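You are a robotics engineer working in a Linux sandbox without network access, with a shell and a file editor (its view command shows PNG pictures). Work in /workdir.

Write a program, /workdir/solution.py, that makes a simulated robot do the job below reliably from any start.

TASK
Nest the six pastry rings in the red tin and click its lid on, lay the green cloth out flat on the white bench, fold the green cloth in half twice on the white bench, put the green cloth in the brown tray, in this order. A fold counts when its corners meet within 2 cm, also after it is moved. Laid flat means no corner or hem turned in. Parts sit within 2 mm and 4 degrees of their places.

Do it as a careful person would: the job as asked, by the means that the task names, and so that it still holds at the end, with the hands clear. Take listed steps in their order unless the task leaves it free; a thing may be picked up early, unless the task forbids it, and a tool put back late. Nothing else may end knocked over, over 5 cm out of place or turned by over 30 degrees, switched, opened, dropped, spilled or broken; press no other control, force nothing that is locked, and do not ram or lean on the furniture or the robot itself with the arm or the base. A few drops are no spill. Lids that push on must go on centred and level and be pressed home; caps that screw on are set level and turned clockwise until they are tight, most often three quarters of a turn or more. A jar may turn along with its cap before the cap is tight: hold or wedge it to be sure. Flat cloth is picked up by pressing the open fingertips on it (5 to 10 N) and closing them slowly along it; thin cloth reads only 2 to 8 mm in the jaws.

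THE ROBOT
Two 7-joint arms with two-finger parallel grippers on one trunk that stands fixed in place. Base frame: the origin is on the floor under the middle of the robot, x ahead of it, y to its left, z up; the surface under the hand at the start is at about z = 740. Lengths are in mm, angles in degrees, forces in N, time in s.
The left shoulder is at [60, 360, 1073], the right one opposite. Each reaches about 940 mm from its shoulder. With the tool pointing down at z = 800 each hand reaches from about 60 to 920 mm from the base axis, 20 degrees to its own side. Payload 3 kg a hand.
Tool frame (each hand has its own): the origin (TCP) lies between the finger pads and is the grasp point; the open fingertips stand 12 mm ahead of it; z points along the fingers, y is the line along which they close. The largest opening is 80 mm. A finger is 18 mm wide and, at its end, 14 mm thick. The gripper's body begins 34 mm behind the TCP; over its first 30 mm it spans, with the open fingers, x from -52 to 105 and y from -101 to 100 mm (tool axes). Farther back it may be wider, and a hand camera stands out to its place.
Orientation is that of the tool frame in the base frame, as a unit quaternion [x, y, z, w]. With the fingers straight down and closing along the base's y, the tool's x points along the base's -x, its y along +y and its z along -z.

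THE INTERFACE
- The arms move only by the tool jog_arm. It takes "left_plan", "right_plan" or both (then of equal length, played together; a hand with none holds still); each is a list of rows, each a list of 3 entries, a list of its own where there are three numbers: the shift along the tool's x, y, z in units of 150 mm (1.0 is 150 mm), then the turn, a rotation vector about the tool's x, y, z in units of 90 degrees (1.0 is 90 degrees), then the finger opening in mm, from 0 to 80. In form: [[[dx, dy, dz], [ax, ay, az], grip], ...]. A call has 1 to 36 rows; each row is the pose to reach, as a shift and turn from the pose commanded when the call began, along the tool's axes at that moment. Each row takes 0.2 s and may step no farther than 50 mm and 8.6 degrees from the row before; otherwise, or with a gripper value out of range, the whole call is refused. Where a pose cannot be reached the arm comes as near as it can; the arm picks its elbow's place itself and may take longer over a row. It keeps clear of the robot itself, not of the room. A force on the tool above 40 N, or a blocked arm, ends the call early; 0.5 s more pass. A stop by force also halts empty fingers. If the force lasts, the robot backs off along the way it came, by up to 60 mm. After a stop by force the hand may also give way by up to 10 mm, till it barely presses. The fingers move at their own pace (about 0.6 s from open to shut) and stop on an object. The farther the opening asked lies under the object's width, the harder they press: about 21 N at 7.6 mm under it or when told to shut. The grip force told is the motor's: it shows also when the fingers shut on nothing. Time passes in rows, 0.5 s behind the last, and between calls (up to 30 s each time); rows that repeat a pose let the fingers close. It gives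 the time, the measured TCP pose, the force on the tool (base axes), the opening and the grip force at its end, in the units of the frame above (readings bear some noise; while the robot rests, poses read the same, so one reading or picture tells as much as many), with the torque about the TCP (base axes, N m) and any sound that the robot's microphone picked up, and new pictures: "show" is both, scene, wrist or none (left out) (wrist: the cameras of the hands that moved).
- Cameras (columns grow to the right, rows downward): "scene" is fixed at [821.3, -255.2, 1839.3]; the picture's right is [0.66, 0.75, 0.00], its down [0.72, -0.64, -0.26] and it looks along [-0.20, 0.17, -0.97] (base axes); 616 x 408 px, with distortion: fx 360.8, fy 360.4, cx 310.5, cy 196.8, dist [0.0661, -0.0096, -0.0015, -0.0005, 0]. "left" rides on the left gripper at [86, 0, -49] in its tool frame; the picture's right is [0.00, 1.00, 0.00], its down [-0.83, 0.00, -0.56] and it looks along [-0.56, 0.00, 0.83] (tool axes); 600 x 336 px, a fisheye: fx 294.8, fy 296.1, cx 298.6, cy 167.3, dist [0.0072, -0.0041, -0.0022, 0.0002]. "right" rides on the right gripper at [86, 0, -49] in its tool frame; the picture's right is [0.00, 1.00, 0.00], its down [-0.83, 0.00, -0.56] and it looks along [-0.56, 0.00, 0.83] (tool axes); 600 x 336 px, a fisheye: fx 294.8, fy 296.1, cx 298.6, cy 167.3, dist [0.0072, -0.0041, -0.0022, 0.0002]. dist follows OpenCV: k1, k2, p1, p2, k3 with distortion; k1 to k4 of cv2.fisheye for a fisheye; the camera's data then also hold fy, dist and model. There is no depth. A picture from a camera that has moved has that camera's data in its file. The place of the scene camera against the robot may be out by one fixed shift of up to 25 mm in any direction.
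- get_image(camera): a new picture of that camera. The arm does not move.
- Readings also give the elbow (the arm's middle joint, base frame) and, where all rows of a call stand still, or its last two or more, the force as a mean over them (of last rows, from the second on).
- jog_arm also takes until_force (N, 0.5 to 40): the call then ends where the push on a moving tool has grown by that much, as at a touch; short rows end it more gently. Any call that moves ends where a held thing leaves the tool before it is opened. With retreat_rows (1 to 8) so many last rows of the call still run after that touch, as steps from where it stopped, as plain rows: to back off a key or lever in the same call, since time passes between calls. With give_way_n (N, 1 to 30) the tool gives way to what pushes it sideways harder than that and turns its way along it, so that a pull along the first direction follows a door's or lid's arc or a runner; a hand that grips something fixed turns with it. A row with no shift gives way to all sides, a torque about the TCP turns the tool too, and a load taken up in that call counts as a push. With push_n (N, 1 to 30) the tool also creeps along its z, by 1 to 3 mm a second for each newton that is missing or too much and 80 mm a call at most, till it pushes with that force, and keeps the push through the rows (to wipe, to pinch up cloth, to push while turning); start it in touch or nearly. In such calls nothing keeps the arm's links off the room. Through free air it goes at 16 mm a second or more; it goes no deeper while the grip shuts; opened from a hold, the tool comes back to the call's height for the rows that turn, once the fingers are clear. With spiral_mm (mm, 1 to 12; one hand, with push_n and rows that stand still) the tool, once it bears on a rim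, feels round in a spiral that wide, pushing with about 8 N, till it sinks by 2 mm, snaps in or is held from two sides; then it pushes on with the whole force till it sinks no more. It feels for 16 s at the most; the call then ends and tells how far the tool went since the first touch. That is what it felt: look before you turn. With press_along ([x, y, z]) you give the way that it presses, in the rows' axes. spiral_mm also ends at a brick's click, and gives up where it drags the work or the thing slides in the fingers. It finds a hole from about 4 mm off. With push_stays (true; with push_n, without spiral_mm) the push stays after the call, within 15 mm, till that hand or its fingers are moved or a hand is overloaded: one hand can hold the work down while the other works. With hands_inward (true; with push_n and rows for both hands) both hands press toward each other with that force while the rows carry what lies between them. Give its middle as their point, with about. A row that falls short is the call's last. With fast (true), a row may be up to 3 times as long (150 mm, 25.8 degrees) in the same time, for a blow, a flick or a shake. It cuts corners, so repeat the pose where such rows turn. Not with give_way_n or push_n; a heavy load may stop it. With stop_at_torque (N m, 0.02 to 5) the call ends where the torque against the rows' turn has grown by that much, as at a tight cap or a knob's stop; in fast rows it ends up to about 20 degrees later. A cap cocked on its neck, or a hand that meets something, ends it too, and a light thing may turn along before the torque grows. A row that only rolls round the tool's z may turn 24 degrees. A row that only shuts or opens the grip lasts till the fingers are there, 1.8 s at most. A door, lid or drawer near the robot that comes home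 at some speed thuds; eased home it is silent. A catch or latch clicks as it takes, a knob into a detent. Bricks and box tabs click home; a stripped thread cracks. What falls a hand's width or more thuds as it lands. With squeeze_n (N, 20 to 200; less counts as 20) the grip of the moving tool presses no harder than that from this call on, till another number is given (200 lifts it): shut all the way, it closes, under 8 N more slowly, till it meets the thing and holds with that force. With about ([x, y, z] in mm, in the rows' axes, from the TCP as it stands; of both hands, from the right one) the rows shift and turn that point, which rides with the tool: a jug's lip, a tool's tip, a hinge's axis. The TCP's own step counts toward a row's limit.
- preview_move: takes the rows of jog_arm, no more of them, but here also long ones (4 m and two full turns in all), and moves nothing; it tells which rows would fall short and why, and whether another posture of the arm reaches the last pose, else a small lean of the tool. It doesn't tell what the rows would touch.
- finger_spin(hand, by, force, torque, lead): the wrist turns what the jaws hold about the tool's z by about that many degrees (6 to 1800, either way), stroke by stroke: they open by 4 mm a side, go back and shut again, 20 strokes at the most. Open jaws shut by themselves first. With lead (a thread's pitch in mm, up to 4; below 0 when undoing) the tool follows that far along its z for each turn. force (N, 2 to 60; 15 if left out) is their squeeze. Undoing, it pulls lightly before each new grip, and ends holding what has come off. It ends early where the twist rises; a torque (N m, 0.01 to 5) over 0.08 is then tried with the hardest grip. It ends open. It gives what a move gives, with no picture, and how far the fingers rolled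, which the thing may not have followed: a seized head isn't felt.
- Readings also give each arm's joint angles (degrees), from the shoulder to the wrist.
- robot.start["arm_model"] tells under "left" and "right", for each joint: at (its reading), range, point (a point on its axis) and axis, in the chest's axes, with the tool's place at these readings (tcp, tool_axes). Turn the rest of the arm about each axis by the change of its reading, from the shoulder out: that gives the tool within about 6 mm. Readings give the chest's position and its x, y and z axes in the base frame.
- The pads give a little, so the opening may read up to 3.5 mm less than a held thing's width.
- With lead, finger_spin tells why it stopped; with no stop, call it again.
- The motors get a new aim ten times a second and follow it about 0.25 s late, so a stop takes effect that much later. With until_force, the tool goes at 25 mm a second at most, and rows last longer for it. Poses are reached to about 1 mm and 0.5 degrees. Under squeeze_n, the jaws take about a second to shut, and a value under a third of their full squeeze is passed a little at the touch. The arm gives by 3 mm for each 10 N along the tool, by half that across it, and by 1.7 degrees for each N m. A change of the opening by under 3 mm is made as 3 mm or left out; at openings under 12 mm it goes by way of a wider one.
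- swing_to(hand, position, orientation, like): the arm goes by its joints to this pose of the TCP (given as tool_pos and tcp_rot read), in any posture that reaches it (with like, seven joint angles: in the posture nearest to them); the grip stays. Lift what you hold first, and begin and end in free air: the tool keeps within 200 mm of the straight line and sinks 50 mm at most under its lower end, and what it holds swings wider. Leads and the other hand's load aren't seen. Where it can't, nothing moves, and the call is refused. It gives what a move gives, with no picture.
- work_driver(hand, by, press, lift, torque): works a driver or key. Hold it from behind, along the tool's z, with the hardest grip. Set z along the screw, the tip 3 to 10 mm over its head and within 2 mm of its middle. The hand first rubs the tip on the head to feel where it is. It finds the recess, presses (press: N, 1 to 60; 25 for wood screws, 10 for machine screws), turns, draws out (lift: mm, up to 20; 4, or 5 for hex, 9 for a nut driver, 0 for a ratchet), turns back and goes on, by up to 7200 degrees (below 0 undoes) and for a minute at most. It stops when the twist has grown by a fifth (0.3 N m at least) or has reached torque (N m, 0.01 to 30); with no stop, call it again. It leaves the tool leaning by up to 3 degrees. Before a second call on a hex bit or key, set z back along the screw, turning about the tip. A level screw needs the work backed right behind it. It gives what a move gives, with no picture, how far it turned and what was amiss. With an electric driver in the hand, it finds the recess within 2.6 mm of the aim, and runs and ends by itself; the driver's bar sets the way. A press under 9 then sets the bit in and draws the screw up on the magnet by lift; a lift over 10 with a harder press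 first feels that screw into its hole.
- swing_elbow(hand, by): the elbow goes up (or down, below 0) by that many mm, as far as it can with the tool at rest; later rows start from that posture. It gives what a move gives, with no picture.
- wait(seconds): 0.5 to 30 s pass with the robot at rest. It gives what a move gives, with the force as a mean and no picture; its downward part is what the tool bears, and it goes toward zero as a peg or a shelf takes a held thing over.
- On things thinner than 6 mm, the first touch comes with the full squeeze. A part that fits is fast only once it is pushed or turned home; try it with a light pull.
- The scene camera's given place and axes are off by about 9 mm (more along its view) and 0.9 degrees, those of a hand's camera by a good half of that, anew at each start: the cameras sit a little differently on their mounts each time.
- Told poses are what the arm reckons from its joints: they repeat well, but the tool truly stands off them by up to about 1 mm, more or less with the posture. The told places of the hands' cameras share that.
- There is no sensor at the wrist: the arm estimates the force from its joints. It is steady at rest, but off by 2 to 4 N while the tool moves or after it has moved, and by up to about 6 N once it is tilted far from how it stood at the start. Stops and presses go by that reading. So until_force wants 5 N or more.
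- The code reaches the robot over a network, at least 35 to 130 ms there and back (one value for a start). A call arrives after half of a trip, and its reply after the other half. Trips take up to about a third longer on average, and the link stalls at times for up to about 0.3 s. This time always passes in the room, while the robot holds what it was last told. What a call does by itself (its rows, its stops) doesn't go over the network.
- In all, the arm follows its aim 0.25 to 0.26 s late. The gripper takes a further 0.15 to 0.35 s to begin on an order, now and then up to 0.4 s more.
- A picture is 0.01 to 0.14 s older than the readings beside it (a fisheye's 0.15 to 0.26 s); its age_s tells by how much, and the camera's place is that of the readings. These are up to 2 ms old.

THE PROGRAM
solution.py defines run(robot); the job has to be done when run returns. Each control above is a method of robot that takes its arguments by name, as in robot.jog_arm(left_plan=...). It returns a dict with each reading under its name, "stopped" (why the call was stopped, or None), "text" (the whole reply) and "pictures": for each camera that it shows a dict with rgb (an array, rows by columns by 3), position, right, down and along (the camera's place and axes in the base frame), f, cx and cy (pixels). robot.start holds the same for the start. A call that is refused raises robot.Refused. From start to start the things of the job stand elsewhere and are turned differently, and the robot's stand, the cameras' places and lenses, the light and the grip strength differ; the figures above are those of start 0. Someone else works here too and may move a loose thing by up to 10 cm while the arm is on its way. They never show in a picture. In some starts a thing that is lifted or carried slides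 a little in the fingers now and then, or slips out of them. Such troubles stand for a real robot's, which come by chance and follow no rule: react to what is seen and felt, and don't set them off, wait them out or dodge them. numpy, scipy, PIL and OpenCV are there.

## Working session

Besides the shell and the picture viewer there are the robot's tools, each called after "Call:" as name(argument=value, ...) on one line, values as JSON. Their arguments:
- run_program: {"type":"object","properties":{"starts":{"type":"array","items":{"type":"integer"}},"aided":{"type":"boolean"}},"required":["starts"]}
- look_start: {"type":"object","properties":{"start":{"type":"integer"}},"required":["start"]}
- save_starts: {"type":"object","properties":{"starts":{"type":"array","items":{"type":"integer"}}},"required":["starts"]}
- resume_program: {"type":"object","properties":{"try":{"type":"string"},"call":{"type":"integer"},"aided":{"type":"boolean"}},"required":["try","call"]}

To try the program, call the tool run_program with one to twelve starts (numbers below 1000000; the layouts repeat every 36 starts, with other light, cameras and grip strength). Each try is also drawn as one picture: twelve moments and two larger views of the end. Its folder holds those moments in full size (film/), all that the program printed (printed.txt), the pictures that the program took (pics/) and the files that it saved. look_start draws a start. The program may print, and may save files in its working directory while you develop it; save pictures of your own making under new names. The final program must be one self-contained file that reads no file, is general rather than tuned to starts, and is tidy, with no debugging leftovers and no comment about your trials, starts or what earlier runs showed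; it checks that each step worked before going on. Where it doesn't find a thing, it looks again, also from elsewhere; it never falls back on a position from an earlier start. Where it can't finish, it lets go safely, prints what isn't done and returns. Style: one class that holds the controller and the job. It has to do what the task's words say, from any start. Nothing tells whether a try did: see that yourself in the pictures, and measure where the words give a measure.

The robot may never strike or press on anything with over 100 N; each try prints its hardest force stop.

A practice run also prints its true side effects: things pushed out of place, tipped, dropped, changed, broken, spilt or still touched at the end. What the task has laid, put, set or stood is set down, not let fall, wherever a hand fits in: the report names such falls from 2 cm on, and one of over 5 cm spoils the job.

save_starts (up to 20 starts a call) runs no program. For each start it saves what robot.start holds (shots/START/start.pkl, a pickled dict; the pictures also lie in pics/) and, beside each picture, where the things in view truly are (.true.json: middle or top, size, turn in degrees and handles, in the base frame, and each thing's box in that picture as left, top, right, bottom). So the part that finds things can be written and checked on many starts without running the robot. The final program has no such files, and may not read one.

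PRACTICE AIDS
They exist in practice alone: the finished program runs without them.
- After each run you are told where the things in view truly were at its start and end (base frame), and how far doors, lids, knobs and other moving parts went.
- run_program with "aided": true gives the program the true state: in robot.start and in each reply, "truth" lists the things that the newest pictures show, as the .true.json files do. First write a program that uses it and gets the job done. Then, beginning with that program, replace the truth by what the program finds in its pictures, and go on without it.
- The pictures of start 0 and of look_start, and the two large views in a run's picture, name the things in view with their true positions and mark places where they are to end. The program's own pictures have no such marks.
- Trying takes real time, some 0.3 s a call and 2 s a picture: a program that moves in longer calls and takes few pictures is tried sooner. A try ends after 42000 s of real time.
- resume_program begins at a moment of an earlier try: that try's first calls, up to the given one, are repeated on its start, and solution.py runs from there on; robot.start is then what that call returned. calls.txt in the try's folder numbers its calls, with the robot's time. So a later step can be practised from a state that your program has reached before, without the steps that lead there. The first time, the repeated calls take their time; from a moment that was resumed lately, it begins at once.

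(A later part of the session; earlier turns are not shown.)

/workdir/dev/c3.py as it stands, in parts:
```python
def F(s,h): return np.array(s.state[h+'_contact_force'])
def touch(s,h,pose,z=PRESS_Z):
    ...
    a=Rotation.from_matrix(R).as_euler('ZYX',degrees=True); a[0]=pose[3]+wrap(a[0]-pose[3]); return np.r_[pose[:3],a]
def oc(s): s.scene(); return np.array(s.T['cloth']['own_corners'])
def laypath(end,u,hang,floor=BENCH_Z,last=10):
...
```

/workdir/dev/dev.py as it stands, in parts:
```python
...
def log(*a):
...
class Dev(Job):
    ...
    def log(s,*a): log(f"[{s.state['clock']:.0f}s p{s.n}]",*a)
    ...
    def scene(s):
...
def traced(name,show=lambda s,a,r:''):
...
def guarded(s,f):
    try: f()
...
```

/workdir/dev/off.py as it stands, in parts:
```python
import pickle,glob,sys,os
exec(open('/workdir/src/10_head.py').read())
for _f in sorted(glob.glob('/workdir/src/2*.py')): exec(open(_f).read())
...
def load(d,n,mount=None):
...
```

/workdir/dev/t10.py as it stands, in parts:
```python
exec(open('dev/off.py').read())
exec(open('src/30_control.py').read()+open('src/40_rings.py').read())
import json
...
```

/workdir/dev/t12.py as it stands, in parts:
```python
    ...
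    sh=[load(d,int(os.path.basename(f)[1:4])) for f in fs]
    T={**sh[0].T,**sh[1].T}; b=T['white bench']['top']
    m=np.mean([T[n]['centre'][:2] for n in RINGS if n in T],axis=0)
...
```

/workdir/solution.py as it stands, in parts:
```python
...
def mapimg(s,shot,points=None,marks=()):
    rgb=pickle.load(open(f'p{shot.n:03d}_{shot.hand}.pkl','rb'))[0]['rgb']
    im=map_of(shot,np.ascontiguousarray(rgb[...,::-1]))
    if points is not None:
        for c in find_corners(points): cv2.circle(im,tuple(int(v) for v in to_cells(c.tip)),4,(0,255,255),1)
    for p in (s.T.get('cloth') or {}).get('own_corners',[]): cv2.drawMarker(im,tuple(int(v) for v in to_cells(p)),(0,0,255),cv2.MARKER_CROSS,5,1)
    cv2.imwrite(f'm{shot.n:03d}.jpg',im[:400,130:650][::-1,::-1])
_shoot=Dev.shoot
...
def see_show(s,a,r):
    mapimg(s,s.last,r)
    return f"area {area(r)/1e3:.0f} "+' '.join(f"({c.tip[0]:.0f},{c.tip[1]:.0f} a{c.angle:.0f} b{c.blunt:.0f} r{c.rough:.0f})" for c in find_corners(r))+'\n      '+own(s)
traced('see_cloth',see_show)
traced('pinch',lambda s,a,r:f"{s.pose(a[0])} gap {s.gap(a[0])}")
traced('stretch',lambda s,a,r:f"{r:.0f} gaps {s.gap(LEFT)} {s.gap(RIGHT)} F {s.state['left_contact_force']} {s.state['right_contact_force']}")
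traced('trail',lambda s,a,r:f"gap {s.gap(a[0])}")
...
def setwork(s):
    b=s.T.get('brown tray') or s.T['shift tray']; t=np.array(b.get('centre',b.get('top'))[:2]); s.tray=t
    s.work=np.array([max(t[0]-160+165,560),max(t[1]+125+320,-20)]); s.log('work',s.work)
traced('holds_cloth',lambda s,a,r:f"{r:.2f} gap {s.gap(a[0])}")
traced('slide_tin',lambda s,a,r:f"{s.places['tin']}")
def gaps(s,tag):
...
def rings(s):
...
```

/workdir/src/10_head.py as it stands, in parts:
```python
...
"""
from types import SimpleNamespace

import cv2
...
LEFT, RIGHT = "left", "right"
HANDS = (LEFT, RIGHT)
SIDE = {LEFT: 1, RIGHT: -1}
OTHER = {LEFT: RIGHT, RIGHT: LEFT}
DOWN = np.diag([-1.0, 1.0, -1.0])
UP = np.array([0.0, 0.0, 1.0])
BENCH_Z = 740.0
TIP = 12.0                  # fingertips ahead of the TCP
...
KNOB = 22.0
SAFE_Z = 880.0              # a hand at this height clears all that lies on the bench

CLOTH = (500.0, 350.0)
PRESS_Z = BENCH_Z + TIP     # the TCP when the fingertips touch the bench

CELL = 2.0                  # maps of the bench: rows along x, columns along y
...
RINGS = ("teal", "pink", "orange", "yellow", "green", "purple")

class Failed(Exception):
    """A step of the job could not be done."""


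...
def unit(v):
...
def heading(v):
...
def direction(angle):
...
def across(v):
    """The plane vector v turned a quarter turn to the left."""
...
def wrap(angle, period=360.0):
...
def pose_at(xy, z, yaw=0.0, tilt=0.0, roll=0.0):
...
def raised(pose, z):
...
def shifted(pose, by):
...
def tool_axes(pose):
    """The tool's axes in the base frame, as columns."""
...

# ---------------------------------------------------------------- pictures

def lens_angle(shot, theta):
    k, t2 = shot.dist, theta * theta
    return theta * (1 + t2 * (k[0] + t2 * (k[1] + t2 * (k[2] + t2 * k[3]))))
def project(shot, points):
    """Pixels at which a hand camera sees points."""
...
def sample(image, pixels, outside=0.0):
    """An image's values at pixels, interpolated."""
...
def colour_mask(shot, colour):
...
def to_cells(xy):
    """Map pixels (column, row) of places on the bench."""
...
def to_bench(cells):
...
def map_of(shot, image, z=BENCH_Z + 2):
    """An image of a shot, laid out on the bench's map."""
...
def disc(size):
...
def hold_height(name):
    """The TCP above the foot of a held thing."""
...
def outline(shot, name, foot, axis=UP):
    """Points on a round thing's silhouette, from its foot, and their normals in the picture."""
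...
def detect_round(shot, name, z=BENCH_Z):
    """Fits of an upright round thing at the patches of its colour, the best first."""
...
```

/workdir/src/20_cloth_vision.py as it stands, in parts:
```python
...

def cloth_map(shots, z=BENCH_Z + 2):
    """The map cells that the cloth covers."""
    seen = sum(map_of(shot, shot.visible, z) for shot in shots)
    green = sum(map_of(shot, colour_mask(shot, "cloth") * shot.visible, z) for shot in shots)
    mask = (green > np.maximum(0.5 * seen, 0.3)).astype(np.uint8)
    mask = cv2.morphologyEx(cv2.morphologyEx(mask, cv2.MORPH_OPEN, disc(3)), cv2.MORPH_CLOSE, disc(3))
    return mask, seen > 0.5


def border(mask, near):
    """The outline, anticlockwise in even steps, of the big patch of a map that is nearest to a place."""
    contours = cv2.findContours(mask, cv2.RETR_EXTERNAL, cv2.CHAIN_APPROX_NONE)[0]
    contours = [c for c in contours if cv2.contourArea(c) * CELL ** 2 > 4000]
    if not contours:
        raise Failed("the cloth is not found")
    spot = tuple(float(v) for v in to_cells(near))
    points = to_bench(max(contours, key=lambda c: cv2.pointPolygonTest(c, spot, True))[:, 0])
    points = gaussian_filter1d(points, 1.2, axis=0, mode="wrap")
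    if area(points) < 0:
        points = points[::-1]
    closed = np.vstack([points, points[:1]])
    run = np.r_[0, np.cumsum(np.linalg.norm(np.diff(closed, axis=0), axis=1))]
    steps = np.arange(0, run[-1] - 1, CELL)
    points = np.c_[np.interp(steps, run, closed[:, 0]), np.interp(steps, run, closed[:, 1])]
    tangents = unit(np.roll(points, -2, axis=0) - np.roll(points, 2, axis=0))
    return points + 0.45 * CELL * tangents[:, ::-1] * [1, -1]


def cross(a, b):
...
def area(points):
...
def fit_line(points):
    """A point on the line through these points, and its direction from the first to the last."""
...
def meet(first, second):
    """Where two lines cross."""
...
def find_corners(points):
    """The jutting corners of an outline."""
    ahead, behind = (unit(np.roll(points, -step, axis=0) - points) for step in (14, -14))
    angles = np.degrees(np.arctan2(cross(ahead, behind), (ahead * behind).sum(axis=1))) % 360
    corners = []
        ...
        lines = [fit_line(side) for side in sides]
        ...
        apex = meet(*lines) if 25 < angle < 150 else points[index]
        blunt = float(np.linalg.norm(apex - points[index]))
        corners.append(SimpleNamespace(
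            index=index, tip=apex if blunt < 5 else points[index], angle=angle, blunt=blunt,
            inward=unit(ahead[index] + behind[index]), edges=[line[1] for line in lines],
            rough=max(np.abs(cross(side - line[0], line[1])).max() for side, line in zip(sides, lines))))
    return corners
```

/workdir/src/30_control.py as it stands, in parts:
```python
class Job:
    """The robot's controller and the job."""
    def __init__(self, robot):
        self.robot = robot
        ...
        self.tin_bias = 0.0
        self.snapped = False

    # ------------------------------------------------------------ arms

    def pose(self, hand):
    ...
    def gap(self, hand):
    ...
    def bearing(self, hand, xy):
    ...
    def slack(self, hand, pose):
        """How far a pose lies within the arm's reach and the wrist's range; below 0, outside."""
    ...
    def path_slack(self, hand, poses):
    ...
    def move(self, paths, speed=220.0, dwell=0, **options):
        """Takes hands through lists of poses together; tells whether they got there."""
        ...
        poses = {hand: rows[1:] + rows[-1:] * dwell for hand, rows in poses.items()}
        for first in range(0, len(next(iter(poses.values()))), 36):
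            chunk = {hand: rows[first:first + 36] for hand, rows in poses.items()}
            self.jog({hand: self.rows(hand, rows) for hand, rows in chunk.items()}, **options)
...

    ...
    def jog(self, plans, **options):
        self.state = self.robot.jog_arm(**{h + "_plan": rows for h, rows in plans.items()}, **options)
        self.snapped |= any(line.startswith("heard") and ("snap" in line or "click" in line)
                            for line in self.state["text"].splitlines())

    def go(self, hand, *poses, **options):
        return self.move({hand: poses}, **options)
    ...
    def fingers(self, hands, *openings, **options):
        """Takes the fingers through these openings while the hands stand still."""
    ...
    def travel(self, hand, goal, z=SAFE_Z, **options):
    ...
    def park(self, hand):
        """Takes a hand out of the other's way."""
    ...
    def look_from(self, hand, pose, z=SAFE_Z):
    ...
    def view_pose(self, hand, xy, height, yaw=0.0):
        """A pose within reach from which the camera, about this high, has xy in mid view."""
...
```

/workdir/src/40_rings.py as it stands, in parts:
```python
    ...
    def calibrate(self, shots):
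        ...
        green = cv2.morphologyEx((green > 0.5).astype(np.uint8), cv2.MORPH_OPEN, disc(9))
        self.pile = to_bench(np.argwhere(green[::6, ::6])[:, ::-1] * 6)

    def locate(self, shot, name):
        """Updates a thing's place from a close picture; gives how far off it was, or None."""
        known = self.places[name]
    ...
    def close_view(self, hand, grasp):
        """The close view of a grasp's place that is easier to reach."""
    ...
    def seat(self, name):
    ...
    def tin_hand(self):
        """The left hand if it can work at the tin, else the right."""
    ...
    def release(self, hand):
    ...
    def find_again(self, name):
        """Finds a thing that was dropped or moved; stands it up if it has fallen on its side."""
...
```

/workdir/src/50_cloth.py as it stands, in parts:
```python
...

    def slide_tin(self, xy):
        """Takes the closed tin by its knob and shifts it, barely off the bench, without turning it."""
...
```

View /workdir/view/a.png

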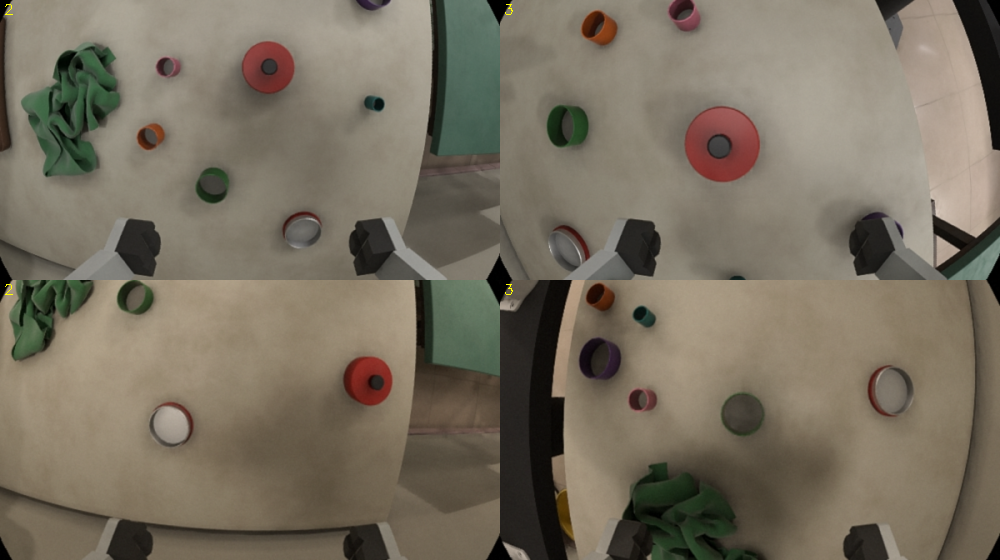

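```bash
cd /workdir && cp -r src dev/src_old && python3 - <<'E'
s=open('src/10_head.py').read()
s=s.replace("from types import SimpleNamespace\n","from collections import namedtuple\nfrom itertools import permutations\nfrom types import SimpleNamespace\n")
s=s.replace('''CLOTH = (500.0, 350.0)
PRESS_Z = BENCH_Z + TIP     # the TCP when the fingertips touch the bench
''','''LENGTH, BREADTH = 500.0, 350.0      # of the cloth
DIAGONAL = float(np.hypot(LENGTH, BREADTH))
PRESS_Z = BENCH_Z + TIP     # the TCP when the fingertips touch the bench
CORNER_DEPTH = 34.0         # how far from its tip a corner is pinched
HEM_DEPTH = 16.0            # how far from the hem an edge is pinched
LEAST_GAP = {1: 1.4, 2: 3.0, 4: 5.0}        # between fingers that hold so many layers
TRAY = (320.0, 250.0)
TRAY_FLOOR_Z, TRAY_RIM_Z = BENCH_Z + 4, BENCH_Z + 30
''')
s=s.replace('''

class Failed(Exception):''','''
# Both hands at once: their middle, the heading of the line from the right hand to the left,
# their distance, how far each is turned toward the other, how far the right one leans away
# from the left, and how far both lean about the line.
Pair = namedtuple("Pair", "x y z line span toe splay pitch", defaults=(90.0, 0.0, 0.0))


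class Failed(Exception):''')
s=s.replace('''

# ---------------------------------------------------------------- pictures
''','''

def turned(pose, pivot, angle):
    """A pose leaned by an angle about a level axis through its TCP."""
    turn = Rotation.from_rotvec(np.r_[pivot, 0.0] * angle, degrees=True).as_matrix()
    yaw, tilt, roll = Rotation.from_matrix(turn @ tool_axes(pose) @ DOWN).as_euler("ZYX", degrees=True)
    return np.r_[pose[:3], pose[3] + wrap(yaw - pose[3]), tilt, roll]


def underside(pose):
    """The height of the lowest corner of the gripper's body."""
    body = np.array([[x, y, -34.0] for x in (-52, 105) for y in (-100, 100)])
    return pose[2] + (body @ tool_axes(pose)[2]).min()


# ---------------------------------------------------------------- pictures
''')
open('src/10_head.py','w').write(s)

s=open('src/20_cloth_vision.py').read()
s=s.replace('''def border(mask, near):
    """The outline, anticlockwise in even steps, of the big patch of a map that is nearest to a place."""
    contours = cv2.findContours(mask, cv2.RETR_EXTERNAL, cv2.CHAIN_APPROX_NONE)[0]
    contours = [c for c in contours if cv2.contourArea(c) * CELL ** 2 > 4000]
    if not contours:
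        raise Failed("the cloth is not found")
    spot = tuple(float(v) for v in to_cells(near))
    points = to_bench(max(contours, key=lambda c: cv2.pointPolygonTest(c, spot, True))[:, 0])
''','''def border(mask):
    """The outline, anticlockwise in even steps, of a map's largest patch; None if that is small."""
    contours = cv2.findContours(mask, cv2.RETR_EXTERNAL, cv2.CHAIN_APPROX_NONE)[0]
    contour = max(contours, key=cv2.contourArea, default=None)
    if contour is None or cv2.contourArea(contour) * CELL ** 2 < 4000:
        return None
    points = to_bench(contour[:, 0])
''')
s=s.replace('''def cloth_map(shots, z=BENCH_Z + 2):
    """The map cells that the cloth covers."""
    seen = sum(map_of(shot, shot.visible, z) for shot in shots)
    green = sum(map_of(shot, colour_mask(shot, "cloth") * shot.visible, z) for shot in shots)
    mask = (green > np.maximum(0.5 * seen, 0.3)).astype(np.uint8)
''','''def colour_map(shots, colour, z=BENCH_Z + 2):
    """The map cells that have a colour, and those that are seen at all."""
    seen = sum(map_of(shot, shot.visible, z) for shot in shots)
    coloured = sum(map_of(shot, colour_mask(shot, colour) * shot.visible, z) for shot in shots)
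    mask = (coloured > np.maximum(0.5 * seen, 0.3)).astype(np.uint8)
''')
s=s.replace('''            index=index, tip=apex if blunt < 5 else points[index], angle=angle, blunt=blunt,
            inward=unit(ahead[index] + behind[index]), edges=[line[1] for line in lines],
            rough=max(np.abs(cross(side - line[0], line[1])).max() for side, line in zip(sides, lines))))
    return corners
''','''            tip=apex if blunt < 5 else points[index], angle=angle, blunt=blunt,
            inward=unit(ahead[index] + behind[index]), flaw=blunt + rough + abs(angle - 90) / 4))
    return corners


def nearest(points, places):
    """The points of an outline that are nearest to some places."""
    return points[np.linalg.norm(points - np.asarray(places)[..., None, :], axis=-1).argmin(axis=-1)]


def depth_in(points, xy):
    """How far a place lies inside an outline; below 0, outside."""
    return cv2.pointPolygonTest(points.astype(np.float32), (float(xy[0]), float(xy[1])), True)


def fit_rectangle(points):
    """The four straight sides that fit an outline; its corners go anticlockwise, a long side first."""
    box = cv2.boxPoints(cv2.minAreaRect(points.astype(np.float32))).astype(float)
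    box = box if area(box) > 0 else box[::-1]
    box = np.roll(box, -int(np.linalg.norm(box[1] - box[0]) < np.linalg.norm(box[2] - box[1])), axis=0)
    lines = [fit_line(nearest(points, np.linspace(a, b, 40)[3:-3])) for a, b in zip(box, np.roll(box, -1, axis=0))]
    corners = box
    if all(cross(lines[i - 1][1], lines[i][1]) > 0.8 for i in range(4)):
        corners = np.array([meet(lines[i - 1], lines[i]) for i in range(4)])
    sides = np.roll(corners, -1, axis=0) - corners
    return SimpleNamespace(
        points=points, corners=corners, middle=corners.mean(axis=0), axis=wrap(heading(sides[0] - sides[2]), 180),
        lengths=np.linalg.norm(sides[::2], axis=1), breadths=np.linalg.norm(sides[1::2], axis=1),
        rough=max(abs(depth_in(corners, xy)) for xy in points[::3]),
        blunt=np.linalg.norm(nearest(points, corners) - corners, axis=1).max())


def measures(rectangle, length, breadth, under, over):
    """Whether an outline is a clean rectangle whose sides are this long, within a margin."""
    errors = np.r_[rectangle.lengths - length, rectangle.breadths - breadth]
    return -under < errors.min() and errors.max() < over and rectangle.rough < 14 and rectangle.blunt < 20


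def lies_flat(points):
    """Whether an outline is that of the whole cloth, with no corner or hem turned in."""
    rectangle = fit_rectangle(points)
    sharp = [corner.tip for corner in find_corners(points) if abs(corner.angle - 90) < 18 and corner.blunt < 7]
    return (area(points) > 0.94 * LENGTH * BREADTH and measures(rectangle, LENGTH, BREADTH, 28, 20)
            and rectangle.breadths.min() > BREADTH - 14
            and all(any(np.linalg.norm(tip - corner) < 22 for tip in sharp) for corner in rectangle.corners))


def long_edges(points):
    """Pairs of corners, the left one first, that may be the ends of one of the cloth's long edges."""
    edges = []
    for left, right in permutations(find_corners(points), 2):
        along = left.tip - right.tip
        if LENGTH - 60 < np.linalg.norm(along) < LENGTH + 20 and abs(heading(along) - 90) < 52:
            beyond = cross(points - right.tip, unit(along))
            way = -np.sign(beyond.mean())           # the side on which the cloth's body is not
            clean, other = sorted((left, right), key=lambda corner: corner.flaw)
            covered = [xy for xy in np.linspace(clean.tip, other.tip, 200) if depth_in(points, xy) > 12]
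            edges.append(SimpleNamespace(
                corners={LEFT: left, RIGHT: right}, way=way, flaw=1.5 * clean.flaw + other.flaw,
                overhang=(way * beyond).max(), seam=covered[0] if covered else None,
                along=unit(other.tip - clean.tip), clean=clean))
    return edges


def seam_contrast(shot, start, along):
    """How dark a line a picture shows on the cloth, from near a place on in about this direction."""
    steps, offsets = np.arange(0, 90, 2.0), np.arange(-22, 22.1, 1.0)
    contrasts = []
    for angle in np.arange(-12, 12.1, 1.5) + heading(along):
        xy = start + steps[:, None, None] * direction(angle) + offsets[:, None] * across(direction(angle))
        pixels = project(shot, np.dstack([xy, np.full(xy.shape[:2], BENCH_Z + 4)]))
        light = np.log(sample(shot.grey, pixels) + 1)
        cloth = sample(colour_mask(shot, "cloth") * shot.visible, pixels) > 0.9
        darkness = (light[:, :-8] + light[:, 8:]) / 2 - light[:, 4:-4]
        contrasts.append((darkness * cloth[:, :-8] * cloth[:, 8:]).mean(axis=0).max())
    return max(contrasts)


def has_moved(shot, points):
    """Whether a picture shows cloth well outside an earlier outline."""
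    mask = colour_map([shot], "cloth")[0]
    around = np.zeros_like(mask)
    cv2.circle(around, tuple(int(v) for v in to_cells(shot.pose)), int(260 / CELL), 1, -1)
    cv2.fillPoly(around, [to_cells(points).astype(np.int32)], 0)
    return cv2.morphologyEx(mask & around, cv2.MORPH_OPEN, disc(7)).sum() * CELL ** 2 > 1200


# ---------------------------------------------------------------- the bench and the tray in pictures

def bench_edge(shots, start, outward):
    """Where the bench ends, going from a place on it in a direction."""
    steps = np.arange(0, 560, CELL)
    xy = start + steps[:, None, None] * outward + np.arange(-150, 151, 10)[:, None] * across(outward)
    strength = np.zeros(len(steps) - 6)
    for shot in shots:
        pixels = project(shot, np.dstack([xy, np.full(xy.shape[:2], BENCH_Z)]))
        grey, chroma, seen = (sample(image, pixels) for image in (shot.grey, shot.chroma, shot.visible))
        change = (np.abs(grey[6:] - grey[:-6]) + np.abs(chroma[6:] - chroma[:-6])) / (grey[:-6] + 10)
        strength = np.maximum(strength, np.median(change * (seen[6:] * seen[:-6] > 0.9), axis=1))
    return start + steps[np.argmax(strength > min(0.7 * strength.max(), 0.3))] * outward


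def detect_tray(shot):
    """The rectangle of the tray's rim, or None."""
    mask = colour_map([shot], "brown", TRAY_RIM_Z)[0]
    _, labels, stats, _ = cv2.connectedComponentsWithStats(cv2.morphologyEx(mask, cv2.MORPH_CLOSE, disc(7)))
    for index in 1 + np.argsort(-stats[1:, cv2.CC_STAT_AREA])[:4]:
        points = border((labels == index).astype(np.uint8))
        if points is not None:
            rectangle = fit_rectangle(points)
            if np.abs([rectangle.lengths - TRAY[0], rectangle.breadths - TRAY[1]]).max() < 22:
                return rectangle
    return None
''')
s=s.replace('''        blunt = float(np.linalg.norm(apex - points[index]))
''','''        blunt = float(np.linalg.norm(apex - points[index]))
        rough = max(np.abs(cross(side - line[0], line[1])).max() for side, line in zip(sides, lines))
''')
open('src/20_cloth_vision.py','w').write(s)

s=open('src/30_control.py').read()
s=s.replace('''        self.snapped = False
''','''        self.snapped = False
        self.near_edge = self.left_edge = None
        self.work = self.cloth = self.tray = self.tray_home = None
''',1)
s=s.replace('''        for first in range(0, len(next(iter(poses.values()))), 36):
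''','''        for first in range(0, max(len(next(iter(poses.values()))) - 1, 1), 35):
''')
s=s.replace('''        self.state = self.robot.jog_arm(**{h + "_plan": rows for h, rows in plans.items()}, **options)
''','''        try:
            self.state = self.robot.jog_arm(**{h + "_plan": rows for h, rows in plans.items()}, **options)
        except self.robot.Refused as refusal:
            raise Failed(f"a move was refused: {refusal}") from refusal
''')
open('src/30_control.py','w').write(s)

s=open('src/40_rings.py').read()
s=s.replace('''        self.pile = to_bench(np.argwhere(green[::6, ::6])[:, ::-1] * 6)
''','''        self.pile = to_bench(np.argwhere(green[::6, ::6])[:, ::-1] * 6)
        self.near_edge = bench_edge(shots[:2], rings.mean(axis=0), direction(180))[0]
        self.left_edge = bench_edge(shots[:2], rings.mean(axis=0), direction(90))[1]
''')
open('src/40_rings.py','w').write(s)
E
cat > src/50_room.py <<'E'

    # ------------------------------------------------------------ making room

    def slide_tin(self, xy):
        """Takes the closed tin by its knob and shifts it, barely off the bench, without turning it."""
        for _ in range(6):
            hand, foot = self.tin_hand(), self.seat("lid")
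            if np.linalg.norm(foot[:2] - xy) < 12:
                return
            self.park(OTHER[hand])
            grasps = [pose_at(foot, foot[2] + hold_height("lid"), self.bearing(hand, foot) + SIDE[hand] * twist, tilt)
                      for tilt in TILTS for twist in sorted(range(-180, 91, 15), key=abs)]
            grasp = max(grasps, key=lambda pose: min(8, self.slack(hand, self.close_view(hand, pose)), self.path_slack(
                hand, [shifted(pose, 50 * UP), pose, np.r_[xy, pose[2:]], np.r_[xy, pose[2] + 50, pose[3:]]])))
            self.grip[hand] = KNOB + 16
            fits = detect_round(self.look_from(hand, self.close_view(hand, grasp)), "lid", foot[2])
            if not fits:
                self.places["lid"] = self.places["tin"]
                self.find_again("lid")
            self.places["tin"] = np.r_[(fits[0].foot if fits else self.places["lid"])[:2], BENCH_Z]
            if fits and np.linalg.norm(fits[0].foot - foot) < 12:
                grasp[:2] = fits[0].foot[:2]
                self.shift_tin(hand, grasp, xy)
        raise Failed("the tin could not be shifted")

    def shift_tin(self, hand, grasp, xy):
        self.go(hand, shifted(grasp, 45 * UP), shifted(grasp, 20 * UP), speed=150)
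        try:
            self.grasp(hand, "lid", grasp, self.seat("lid"))
        except Failed:
            return self.release(hand)
        start = shifted(self.pose(hand), 2 * UP)
        goal = np.r_[xy, start[2:]]
        ease = np.r_[unit(goal - start)[:2], 0.0] * min(6, np.linalg.norm(goal - start) / 8)
        if self.go(hand, start, shifted(start, ease), shifted(start, 3 * ease), shifted(goal, -3 * ease),
                   shifted(goal, -ease), goal, speed=100):
            self.go(hand, shifted(goal, -5 * UP), until_force=6)
        self.places["tin"] = np.r_[self.pose(hand)[:2], BENCH_Z]
        return self.release(hand)

    def find_tray(self):
        """Looks for the tray, first where it was last seen."""
        spots = [(x, y) for y in (-420, -200) for x in (560, 420, 700)]
        self.grip[RIGHT] = 80.0
        for xy in ([] if self.tray is None else [self.tray.middle]) + spots:
            for _ in range(2):
                tray = detect_tray(self.look_from(RIGHT, self.view_pose(RIGHT, np.array(xy, float), 440)))
                if tray is None:
                    break
                if np.linalg.norm(tray.middle - xy) < 70:
                    self.tray = tray
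                    return
                xy = tray.middle
        raise Failed("the tray is not found")

    def slide_tray(self, xy):
        """Takes the tray by its left rim and slides it to a place, without turning it."""
        self.park(LEFT)
        for _ in range(5):
            self.find_tray()
            way = xy - self.tray.middle
            if np.linalg.norm(way) < 15:
                return
            rim = self.tray.middle + (TRAY[1] / 2 - 2) * across(direction(self.tray.axis))
            grasp = pose_at(rim, TRAY_RIM_Z + 1, self.tray.axis)
            self.grip[RIGHT] = 34.0
            self.travel(RIGHT, shifted(grasp, 24 * UP), z=830, dwell=2)
            if self.go(RIGHT, grasp, until_force=6):
                self.fingers([RIGHT], 0, 0)
                if self.gap(RIGHT) > LEAST_GAP[1]:
                    ease = 8 * unit(way)
                    self.go(RIGHT, *(shifted(grasp, by) for by in (ease, way - ease, way)), speed=100)
                    self.tray.middle = self.tray.middle + (self.pose(RIGHT) - grasp)[:2]
                self.fingers([RIGHT], 22, 22)
            self.go(RIGHT, shifted(self.pose(RIGHT), 50 * UP), speed=150)
        raise Failed("the tray could not be slid")

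    def make_room(self):
        """Chooses where on the bench to work on the cloth, and takes the tin out of the way."""
        self.park(LEFT)
        self.find_tray()
        self.tray_home = self.tray.middle
        self.work = np.array([max(self.near_edge + 190, 600), max(self.tray.corners[:, 1].max() + 345, -40)])
        self.cloth = self.work
        aside = np.array([730, self.left_edge - 80])
        if self.places["tin"][1] < aside[1] - 30 or self.places["tin"][0] < aside[0] - 100:
            self.slide_tin(aside)
E
cat > src/60_cloth.py <<'E'

    # ------------------------------------------------------------ seeing the cloth

    def cloth_outline(self, shots):
        """The cloth's outline in some pictures, and the points at which their view cuts it off."""
        mask, seen = colour_map(shots, "cloth")
        mask[:, int(to_cells([0, self.left_edge - 15])[0]):] = 0
        points = border(mask)
        if points is None:
            return None, []
        clear = cv2.erode(seen.astype(np.uint8), disc(9)).astype(np.float32)
        return points, points[sample(clear, to_cells(points)) < 0.5]

    def see_cloth(self, height=450.0):
        """The whole outline of the cloth as it lies, with the hands off it."""
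        spots = [self.cloth] + [self.work + [dx, dy] for dy in (0, -350, 300) for dx in (-100, 150)]
        for xy in spots:
            shots = []
            for _ in range(4):
                hand = RIGHT if xy[1] < 130 else LEFT
                self.park(OTHER[hand])
                self.grip[hand] = 80.0
                shots.append(self.look_from(hand, self.view_pose(hand, xy, height)))
                points, cut = self.cloth_outline(shots)
                if points is None:
                    break
                self.cloth = points.mean(axis=0)
                if not len(cut) or len(shots) == 4:
                    return points
                xy = (self.cloth + nearest(cut, cut.mean(axis=0))) / 2
        raise Failed("the cloth is not found")

    def is_free(self, xy):
        """Whether fingers can press here: on the bench, clear of the tin and of the tray's rim."""
        return (xy[0] > self.near_edge + 10 and abs(depth_in(self.tray.corners, xy)) > 28
                and np.linalg.norm(xy - self.places["tin"][:2]) > 90)

    # ------------------------------------------------------------ handling the cloth

    def lean(self, hand, pose):
        """This pose, leaning no more than the arm's reach calls for."""
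        pivot = across(direction(self.bearing(hand, pose)))
        poses = [turned(pose, pivot, -angle) for angle in (0, 8, 16, 24, 32, 40, -10, -20)]
        return max((pose for pose in poses if pose is poses[0] or underside(pose) > BENCH_Z + 14),
                   key=lambda pose: min(self.slack(hand, pose), 18))

    def pinch_pose(self, hand, xy, yaw):
        """A pose within reach that has both fingertips on the bench, either side of a line along the yaw."""
        middle = self.bearing(hand, xy) - SIDE[hand] * 45
        yaw = middle + wrap(yaw - middle)
        return max((pose_at(xy, PRESS_Z, yaw, tilt) for tilt in (0, 8, -8, 16, -15, 24)),
                   key=lambda pose: min(self.slack(hand, pose), self.slack(hand, raised(pose, 840)), 10))

    def corner_pose(self, hand, corner):
        return self.pinch_pose(hand, corner.tip + CORNER_DEPTH * corner.inward, heading(corner.inward))

    def pair_poses(self, pair):
        poses = {}
        for hand in HANDS:
            xy = np.array(pair[:2]) + SIDE[hand] * pair.span / 2 * direction(pair.line)
            pose = pose_at(xy, pair.z, pair.line - 90 - SIDE[hand] * pair.toe, -pair.splay * (hand == RIGHT))
            poses[hand] = turned(pose, direction(pair.line), pair.pitch)
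        return poses

    def as_held(self, like):
        """A pair like this one, but placed where the hands are."""
        left, right = self.pose(LEFT)[:3], self.pose(RIGHT)[:3]
        return Pair(*(left + right) / 2, heading(left - right), np.linalg.norm((left - right)[:2]), *like[5:])

    def pinch(self, poses, opening=46.0, force=7, layers=1):
        """From above these poses, presses the open fingertips on the cloth and closes them along it."""
        def descend(height, **options):
            return self.move({hand: [raised(pose, PRESS_Z + height)] for hand, pose in poses.items()}, **options)

        self.grip.update({hand: opening for hand in poses})
        if not descend(34, speed=150, dwell=2):
            raise Failed("the hands did not get to the cloth")
        if descend(8 + 2 * layers, until_force=8):
            descend(-4, speed=10, until_force=5)
        self.fingers(poses, *[opening] * 4, *np.linspace(opening, 0, round(opening / 13) + 1)[1:], 0, push_n=force)
        if min(self.gap(hand) for hand in poses) < LEAST_GAP[layers]:
            self.fingers(poses, *np.linspace(0, opening, 5)[1:], opening, push_n=5)
            self.lift_hands(poses)
            raise Failed("a pinch missed the cloth")

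    def pinch_with(self, hand, pose, clear=830.0):
        self.grip[hand] = 46.0
        self.travel(hand, raised(pose, clear), z=clear)
        self.pinch({hand: pose})

    def pinch_with_both(self, poses, points, opening=46.0, **options):
        """Pinches with both hands the cloth that was seen with this outline, if it still lies so."""
        apart = 70 * unit((poses[LEFT] - poses[RIGHT])[:2])
        for hand in sorted(HANDS, key=lambda hand: SIDE[hand] * self.pose(hand)[1]):
            self.grip[hand] = opening
            self.travel(hand, self.lean(hand, raised(shifted(poses[hand], SIDE[hand] * apart), 880)))
        self.move({hand: [raised(pose, 840)] for hand, pose in poses.items()}, dwell=2)
        if any(has_moved(self.shoot(hand), points) for hand in HANDS):
            raise Failed("the cloth has been moved")
        self.pinch(poses, opening, **options)

    def lift_hands(self, hands, by=70.0):
        self.move({hand: [self.lean(hand, shifted(self.pose(hand), by * UP))] for hand in hands}, speed=120)

    def check_hold(self, hands, arrived=True):
        if min(self.gap(hand) for hand in hands) < LEAST_GAP[1]:
            raise Failed("the cloth slipped")
        if not arrived:
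            raise Failed("the hands were held up")

    def carry_cloth(self, *pairs, stops=False, **options):
        """Takes both hands, with the cloth, through some pairs of poses."""
        stations = [self.as_held(pairs[0])]
        for pair in pairs:
            count = 1 + int(abs(pair.line - stations[-1].line) / 12)
            stations += [Pair(*row) for row in np.linspace(stations[-1], pair, count + 1)[1:]]
        poses = [self.pair_poses(station) for station in stations[1:]]
        arrived = self.move({hand: [self.lean(hand, pose[hand]) for pose in poses] for hand in HANDS}, **options)
        self.check_hold(HANDS, arrived or stops)

    def stretch(self, pair):
        """Goes to a pair's place and pulls the cloth taut, up to its span; gives the span then."""
        self.carry_cloth(pair._replace(span=min(self.as_held(pair).span, pair.span) - 25), dwell=2)
        self.carry_cloth(pair, speed=60, until_force=6, stops=True)
        return self.as_held(pair).span

    def lay(self, end, way, hang, run_up=95.0, floor=BENCH_Z):
        """Lays down what hangs this far from both hands, which go forward (1) or back (-1) to the end."""
        def before(distance, height, pitch=0.0):
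            x, y = np.array(end[:2]) - way * distance * direction(end.line - 90)
            return end._replace(x=x, y=y, z=floor + height, pitch=pitch)

        self.carry_cloth(before(hang + run_up, hang + 45), speed=180, dwell=4)
        self.carry_cloth(before(hang + run_up, hang + run_up / 4), before(hang - 55, hang - 42),
                         before(30, 45, end.pitch), before(0, TIP + 10, end.pitch), speed=120, dwell=1)
        self.cloth = np.array(before(hang / 2, 0)[:2])

    def smooth_corners(self):
        """Lets go of two corners with the fingertips on them, and strokes them outward."""
        poses = {hand: shifted(self.pinch_pose(hand, self.pose(hand)[:2], self.pose(hand)[3]), UP) for hand in HANDS}
        self.move({hand: [shifted(pose, 6 * UP), pose] for hand, pose in poses.items()}, speed=20)
        self.fingers(HANDS, 16, 32, 48, 48)
        self.move({hand: [shifted(pose, -14 * direction(pose[3]))] for hand, pose in poses.items()}, speed=30)
        self.lift_hands(HANDS)

    def sweep_off(self, end, way, by):
        """Lets go of a held edge; the trailing fingers lay it over as the hands go on."""
        self.fingers(HANDS, 14, 26, 26)
        onward = np.r_[way * by * direction(end.line - 90), 4.0]
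        self.move({hand: [shifted(self.pose(hand), onward)] for hand in HANDS}, speed=60)
        self.lift_hands(HANDS)
        aside = 50 * direction(end.line)
        self.move({hand: [self.lean(hand, shifted(self.pose(hand), SIDE[hand] * aside))] for hand in HANDS})

    def put_down(self):
        """Lowers whatever cloth the hands hold onto the work place, and frees them."""
        hands = [hand for hand in HANDS if self.grip[hand] < 5 and self.gap(hand) > LEAST_GAP[1]]
        empty = [hand for hand in HANDS if hand not in hands]
        if empty:
            self.fingers(empty, 40)
        if len(hands) == 1:
            self.park(empty[0])
        if hands:
            poses = {hand: self.pose(hand) for hand in hands}
            shift = self.work - np.mean([pose[:2] for pose in poses.values()], axis=0)
            top = max(900, *(pose[2] for pose in poses.values()))
            self.move({hand: [self.lean(hand, pose_at(pose[:2] + by, z, pose[3]))
                              for by, z in ((0, top), (shift, top), (shift, 790))] for hand, pose in poses.items()})
            self.fingers(hands, 40, 40)
            self.cloth = self.work
        low = [hand for hand in HANDS if self.pose(hand)[2] < SAFE_Z]
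        if low:
            self.lift_hands(low, 90)

    # ------------------------------------------------------------ spreading the cloth

    def trail(self, hand, length):
        """Hangs the cloth from a hand and lays its lower end out on the bench; gives where that should be."""
        side, middle = SIDE[hand], np.array([min(self.work[0], 580), np.clip(self.work[1], -35, 35)])

        def at(offset, height):
            return self.lean(hand, pose_at(middle + [0, side * offset], BENCH_Z + height, -side * 80))

        here = self.pose(hand)
        self.check_hold([hand], self.go(hand, self.lean(hand, raised(here, max(here[2], 860))),
                                        at(-150, length + 20), dwell=4))
        self.check_hold([hand], self.go(hand, at(20, length - 130), at(0.93 * length - 150, 0.31 * length)))
        return middle - [0, side * 70]

    def take_tail(self, hand):
        """The other hand trails the cloth; this one pinches its free end, which is a corner."""
        length, away = DIAGONAL, np.array([0.0, SIDE[hand]])
        for _ in range(3):
            self.park(hand)
            expected = self.trail(OTHER[hand], length)
            self.grip[hand] = 80.0
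            points = self.cloth_outline([self.look_from(hand, self.view_pose(hand, expected, 330))])[0]
            short = 300 if points is None else expected @ away - (points @ away).max()
            if short < 150:
                break
            length -= 0.7 * short
        else:
            raise Failed("the end of the cloth is not found")
        tip = points[np.argmax(points @ away)]
        ends = [corner for corner in find_corners(points) if (tip - corner.tip) @ away < 25
                and corner.inward @ away < -0.3] or [SimpleNamespace(tip=tip, inward=-away, flaw=0)]
        self.pinch_with(hand, self.corner_pose(hand, min(ends, key=lambda corner: corner.flaw - corner.tip @ away / 2)))

    def take_anywhere(self, points, attempt):
        """Pinches the cloth at what looks most like a corner, later elsewhere; gives the hand."""
        middle = points.mean(axis=0)
        corners = sorted(find_corners(points), key=lambda corner: 4 * corner.flaw - np.linalg.norm(corner.tip - middle))
        spots = [(corner.tip + CORNER_DEPTH * corner.inward, heading(corner.inward)) for corner in corners[:3]]
        spots += [(xy, 0.0) for xy in (middle, *(points[::40] + middle) / 2) if depth_in(points, xy) > 20]
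        options = []
        for xy, yaw in spots:
            hand = RIGHT if xy[1] < 40 else LEFT
            pose = max((self.pinch_pose(hand, xy, yaw + turn) for turn in (0, 180)),
                       key=lambda pose: min(self.slack(hand, pose), 40))
            if self.is_free(xy) and self.slack(hand, pose) > 5:
                options.append((hand, pose))
        if not options:
            raise Failed("the cloth is out of reach")
        hand, pose = options[attempt % len(options)]
        self.park(OTHER[hand])
        self.pinch_with(hand, pose, clear=860)
        return hand

    def lay_by_diagonal(self, hand):
        """From any hold, finds two opposite corners and lays the cloth down folded between them."""
        end = Pair(self.work[0] - 150, self.work[1], 0.0, 90.0, DIAGONAL)
        for turn in range(4):
            hand = OTHER[hand]
            self.take_tail(hand)
            if turn:
                span = self.stretch(end._replace(x=self.work[0] + 100, z=BENCH_Z + 350))
                if span > DIAGONAL - 55:
                    self.lay(end._replace(span=span - 10), -1, 295)
                    return self.smooth_corners()
            pose = self.pose(OTHER[hand])
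            beside = self.pose(hand)[:2] - [0, SIDE[hand] * 300]
            self.go(OTHER[hand], self.lean(OTHER[hand], pose_at(beside, self.pose(hand)[2] + 90, pose[3])))
            self.fingers([OTHER[hand]], 20, 40, 40)
            self.lift_hands([OTHER[hand]])
        raise Failed("the cloth is tangled")

    def choose_edge(self, points):
        """The long edge with the cleanest corners that no other layer lies across, or None."""
        edges = [edge for edge in long_edges(points) if edge.clean.flaw < 14 and all(
            self.is_free(pose[:2]) and self.slack(hand, pose) > 3
            for hand, pose in ((hand, self.corner_pose(hand, edge.corners[hand])) for hand in HANDS))]
        open_edges = [edge for edge in edges if edge.overhang < 30 or edge.seam is None]
        if open_edges and area(points) > 0.6 * LENGTH * BREADTH:
            return min(open_edges, key=lambda edge: edge.flaw)
        edges = sorted((edge for edge in edges if edge.seam is not None), key=lambda edge: edge.flaw)[:2]
        if not edges or area(points) < 0.4 * LENGTH * BREADTH:
            return None
        spot = np.mean([edge.seam + 30 * edge.along for edge in edges], axis=0)
        hand = RIGHT if spot[1] < 60 else LEFT
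        self.park(OTHER[hand])
        shots = [self.look_from(hand, self.view_pose(hand, spot, 170, yaw)) for yaw in (0, -SIDE[hand] * 165)]
        for edge in edges:
            edge.contrast = sum(seam_contrast(shot, edge.seam, edge.along) for shot in shots)
        edge = max(edges, key=lambda edge: edge.contrast)
        return edge if len(edges) > 1 or edge.contrast > 0.08 or edge.overhang < 70 else None

    def lay_by_edge(self, edge, points):
        """Hangs the cloth from the corners of a long edge and lays it out, the same side up."""
        self.pinch_with_both({hand: self.corner_pose(hand, edge.corners[hand]) for hand in HANDS}, points)
        self.lift_hands(HANDS, 90)
        inset, hang = CORNER_DEPTH / np.sqrt(2), BREADTH - 42
        end = Pair(self.work[0] + edge.way * (BREADTH / 2 - inset), self.work[1], 0.0, 90.0, LENGTH, 90 + 45 * edge.way)
        span = self.stretch(end._replace(x=self.work[0] - edge.way * 100, z=BENCH_Z + hang + 60))
        self.lay(end._replace(span=span - 6), edge.way, hang)
        self.smooth_corners()

    def spread(self):
        """Works on the cloth until it lies flat; gives its outline."""
        in_a_row = misses = 0
        for _ in range(20):
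            points = self.see_cloth()
            if lies_flat(points) and abs(fit_rectangle(points).axis) > 65:
                return points
            try:
                edge = self.choose_edge(points) if in_a_row < 5 else None
                in_a_row = 0 if edge is None else in_a_row + 1
                if edge is None:
                    self.lay_by_diagonal(self.take_anywhere(points, misses))
                else:
                    self.lay_by_edge(edge, points)
            except Failed:
                misses += 1
                self.put_down()
        raise Failed("the cloth does not come to lie flat")

    # ------------------------------------------------------------ folding and stowing the cloth

    def across_middle(self, points, sides, splay=0.0):
        """The pair that pinches the middles of a rectangle's long (0) or short (1) sides."""
        corners = np.roll(fit_rectangle(points).corners, -sides, axis=0)
        ends = nearest(points, [corners[:2].mean(axis=0), corners[2:].mean(axis=0)])
        along = unit(corners[:2].sum(axis=0) - corners[2:].sum(axis=0))
        middle = corners.mean(axis=0)
        middle += along * ((ends.mean(axis=0) - middle) @ along)
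        line = 70 + wrap(heading(along) - 70, 180)
        return Pair(*middle, PRESS_Z, line, (ends[0] - ends[1]) @ along - 2 * HEM_DEPTH, splay=splay)

    def fold(self, points, grasp, end, hang, **options):
        """Lifts the cloth by a line across its middle, so that it hangs in half, and lays it down so."""
        self.pinch_with_both(self.pair_poses(grasp), points, **options)
        self.carry_cloth(grasp._replace(z=BENCH_Z + hang + 40), speed=120, dwell=2)
        self.lay(end, 1, hang)
        self.sweep_off(end, 1, 35)

    def fold_lengthwise(self, points):
        """The first fold; the strip is laid aslant, so that both hands can take it across its middle."""
        grasp, line = self.across_middle(points, 1), 113.0
        crease = [self.work[0], np.clip(self.work[1], 30, 70)] + (BREADTH / 4 - 12) * direction(line - 90)
        self.fold(points, grasp, Pair(*crease, 0.0, line, grasp.span + 6, pitch=20), BREADTH / 2, opening=44)

    def fold_crosswise(self, points):
        grasp = self.across_middle(points, 0, splay=16)
        end = Pair(max(self.near_edge + 260, 680), 110.0, 0.0, 90.0, grasp.span, splay=8, pitch=20)
        self.fold(points, grasp, end, LENGTH / 2 - 14, opening=72, force=12, layers=2)

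    def stow(self, points):
        """Takes the folded cloth by its open edge, where the corners meet, and lays it in the tray."""
        stack = fit_rectangle(points)
        along = direction(stack.axis)
        edge = stack.middle - along * (stack.lengths.mean() / 2 - 22)
        grasp = Pair(*edge, PRESS_Z, stack.axis + 90, stack.breadths.mean() - 2 * HEM_DEPTH - 4, splay=8)
        self.pinch_with_both(self.pair_poses(grasp), points, opening=72, force=12, layers=4)
        hang = LENGTH / 2 - 22
        self.carry_cloth(grasp._replace(z=PRESS_Z + 60), grasp._replace(x=stack.middle[0], z=TRAY_RIM_Z + hang + 30),
                         speed=120)
        end = self.tray.middle + direction(self.tray.axis) * (TRAY[0] / 2 - 12 - 25 - hang)
        end = Pair(*end, 0.0, self.tray.axis + 90, grasp.span, splay=8)
        self.lay(end, -1, hang, run_up=25, floor=TRAY_FLOOR_Z)
        self.sweep_off(end, -1, 28)
E
rm src/50_cloth.py
cat > dev/cd.py <<'E'
def own(s):
    c=s.T.get('cloth')
    if not c: return ''
    o=np.array(c['own_corners']); d=np.linalg.norm(o[:,None]-o,axis=2); n=np.sort(d,axis=1)
    return f"own {[[int(round(v)) for v in p] for p in o]} nn {n[:,1].max():.0f} all {d.max():.0f} open {c['lies_open']} top {c['top_z']:.0f}".replace(', ',',')
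def mapimg(s,shot,points=None):
    rgb=pickle.load(open(f'p{shot.n:03d}_{shot.hand}.pkl','rb'))[0]['rgb']
    im=map_of(shot,np.ascontiguousarray(rgb[...,::-1]))
    if points is not None:
        for c in find_corners(points): cv2.circle(im,tuple(int(v) for v in to_cells(c.tip)),4,(0,255,255),1)
    for p in (s.T.get('cloth') or {}).get('own_corners',[]): cv2.drawMarker(im,tuple(int(v) for v in to_cells(p)),(0,0,255),cv2.MARKER_CROSS,5,1)
    cv2.imwrite(f'm{shot.n:03d}.jpg',im[:400,130:650][::-1,::-1])
_shoot=Dev.shoot
def shoot(s,hand):
    s.last=_shoot(s,hand); return s.last
Dev.shoot=shoot
def rs(r): return f"mid {r.middle} ax {r.axis:.0f} L {r.lengths} B {r.breadths} rough {r.rough:.0f} blunt {r.blunt:.0f}"
def see_show(s,a,r):
    r=r[0]
    mapimg(s,s.last,r)
    if r is None: return 'none'
    return f"area {area(r)/1e3:.0f} "+' '.join(f"({c.tip[0]:.0f},{c.tip[1]:.0f} a{c.angle:.0f} b{c.blunt:.0f})" for c in find_corners(r))+'\n      '+rs(fit_rectangle(r))+'\n      '+own(s)
traced('cloth_outline',see_show)
def G(s): return f"gaps {s.gap(LEFT)} {s.gap(RIGHT)}"
def F(s,h): return np.array(s.state[h+'_contact_force'])
_pinch=Job.pinch
def pinch(s,poses,*a,**k):
    _f=s.fingers
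    def f(h,*o,**kk):
        _f(h,*o,**kk)
        if o[-1]==0: s.log('pinch',*[f"{x} {s.pose(x)} Fz {F(s,x)[2]:.0f} gap {s.gap(x)}" for x in poses])
    s.fingers=f
    try: _pinch(s,poses,*a,**k)
    finally: del s.fingers
Job.pinch=pinch
traced('stretch',lambda s,a,r:f"{r:.0f} {G(s)} F {F(s,LEFT)} {F(s,RIGHT)}")
traced('trail',lambda s,a,r:f"{a[1]:.0f} gap {s.gap(a[0])}")
traced('lay',lambda s,a,r:f"{G(s)} {s.pose(LEFT)} {s.pose(RIGHT)}")
traced('slide_tin',lambda s,a,r:f"{s.places['tin']}")
traced('find_tray',lambda s,a,r:rs(s.tray)+f" true {s.T.get('brown tray',{}).get('centre')}")
traced('make_room',lambda s,a,r:f"work {s.work} near {s.near_edge:.0f} left {s.left_edge:.0f}")
traced('choose_edge',lambda s,a,r:'none' if r is None else f"{r.corners[LEFT].tip} {r.corners[RIGHT].tip} way {r.way} flaw {r.flaw:.0f} over {r.overhang:.0f}")
for _n in ('put_down','lay_by_diagonal','lay_by_edge','take_anywhere','fold_lengthwise','fold_crosswise','stow','slide_tray','spread'): traced(_n)
_seam=seam_contrast
def seam_contrast(shot,start,along):
    r=_seam(shot,start,along); log(f'   seam p{shot.n} {start} {heading(along):.0f} {r:.3f}'); return r
MOUNTS={27:([4.58,-3.06,6.69,.52,-.66,.04,.32],[-2.85,-2.75,8.06,-.21,.23,-.01,.33]),11:([.93,1.96,-12.39,-.07,.4,-.62,.09],[4.05,3.38,.16,-.43,.86,.04,.12])}
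def resumed(robot,st=None,mount=None):
    s=Dev(robot); s.scene()
    s.mount={h:np.array(m,float) for h,m in zip(HANDS,mount or MOUNTS[st])}
    for h in HANDS: s.grip[h]=80. if s.gap(h)>12 else 0.
    b=s.T['white bench']['top']; s.near_edge=b[0]-340; s.left_edge=b[1]+610
    t=s.T.get('tin') or s.T['lid']; s.places={'tin':np.r_[t['centre'][:2],BENCH_Z]}; s.places['lid']=s.places['tin']; s.nested=[*RINGS,'lid']
    c=np.array(s.T['brown tray']['centre'][:2]); s.tray_home=np.array([b[0]-140,b[1]-400])
    s.tray=SimpleNamespace(middle=c,axis=0.,corners=c+np.array([[-160,-125],[160,-125],[160,125],[-160,125.]]))
    s.work=np.array([max(s.near_edge+190,600),max(b[1]+70,-40)],float); s.cloth=np.array(s.T['cloth']['centre'][:2])
    return s
_carry=Job.carry_cloth
def carry_cloth(s,*a,**k):
    _carry(s,*a,**k)
    if getattr(s,'verbose',0): s.scene(); s.log('  carry',np.array(a[-1][:5]),G(s),own(s))
Job.carry_cloth=carry_cloth
E
cat > dev/c4.py <<'E'
def exp(s):
    s.verbose=1
    p=s.see_cloth(); s.log('flat',lies_flat(p))
    s.fold_lengthwise(p)
    p=s.see_cloth(380)
    s.fold_crosswise(p)
    p=s.see_cloth(380); r=fit_rectangle(p)
    s.slide_tray(np.array([max(s.near_edge+168,520),r.corners[:,1].min()-50-125]))
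    p=s.see_cloth(380)
    s.stow(p)
    s.see_cloth(380)
    s.slide_tray(s.tray_home); s.scene(); s.log(own(s))
def run(robot):
    s=resumed(robot,27); guarded(s,lambda:exp(s))
E
./build.sh dev/cd.py dev/c4.py
```

```text
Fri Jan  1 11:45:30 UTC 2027
```

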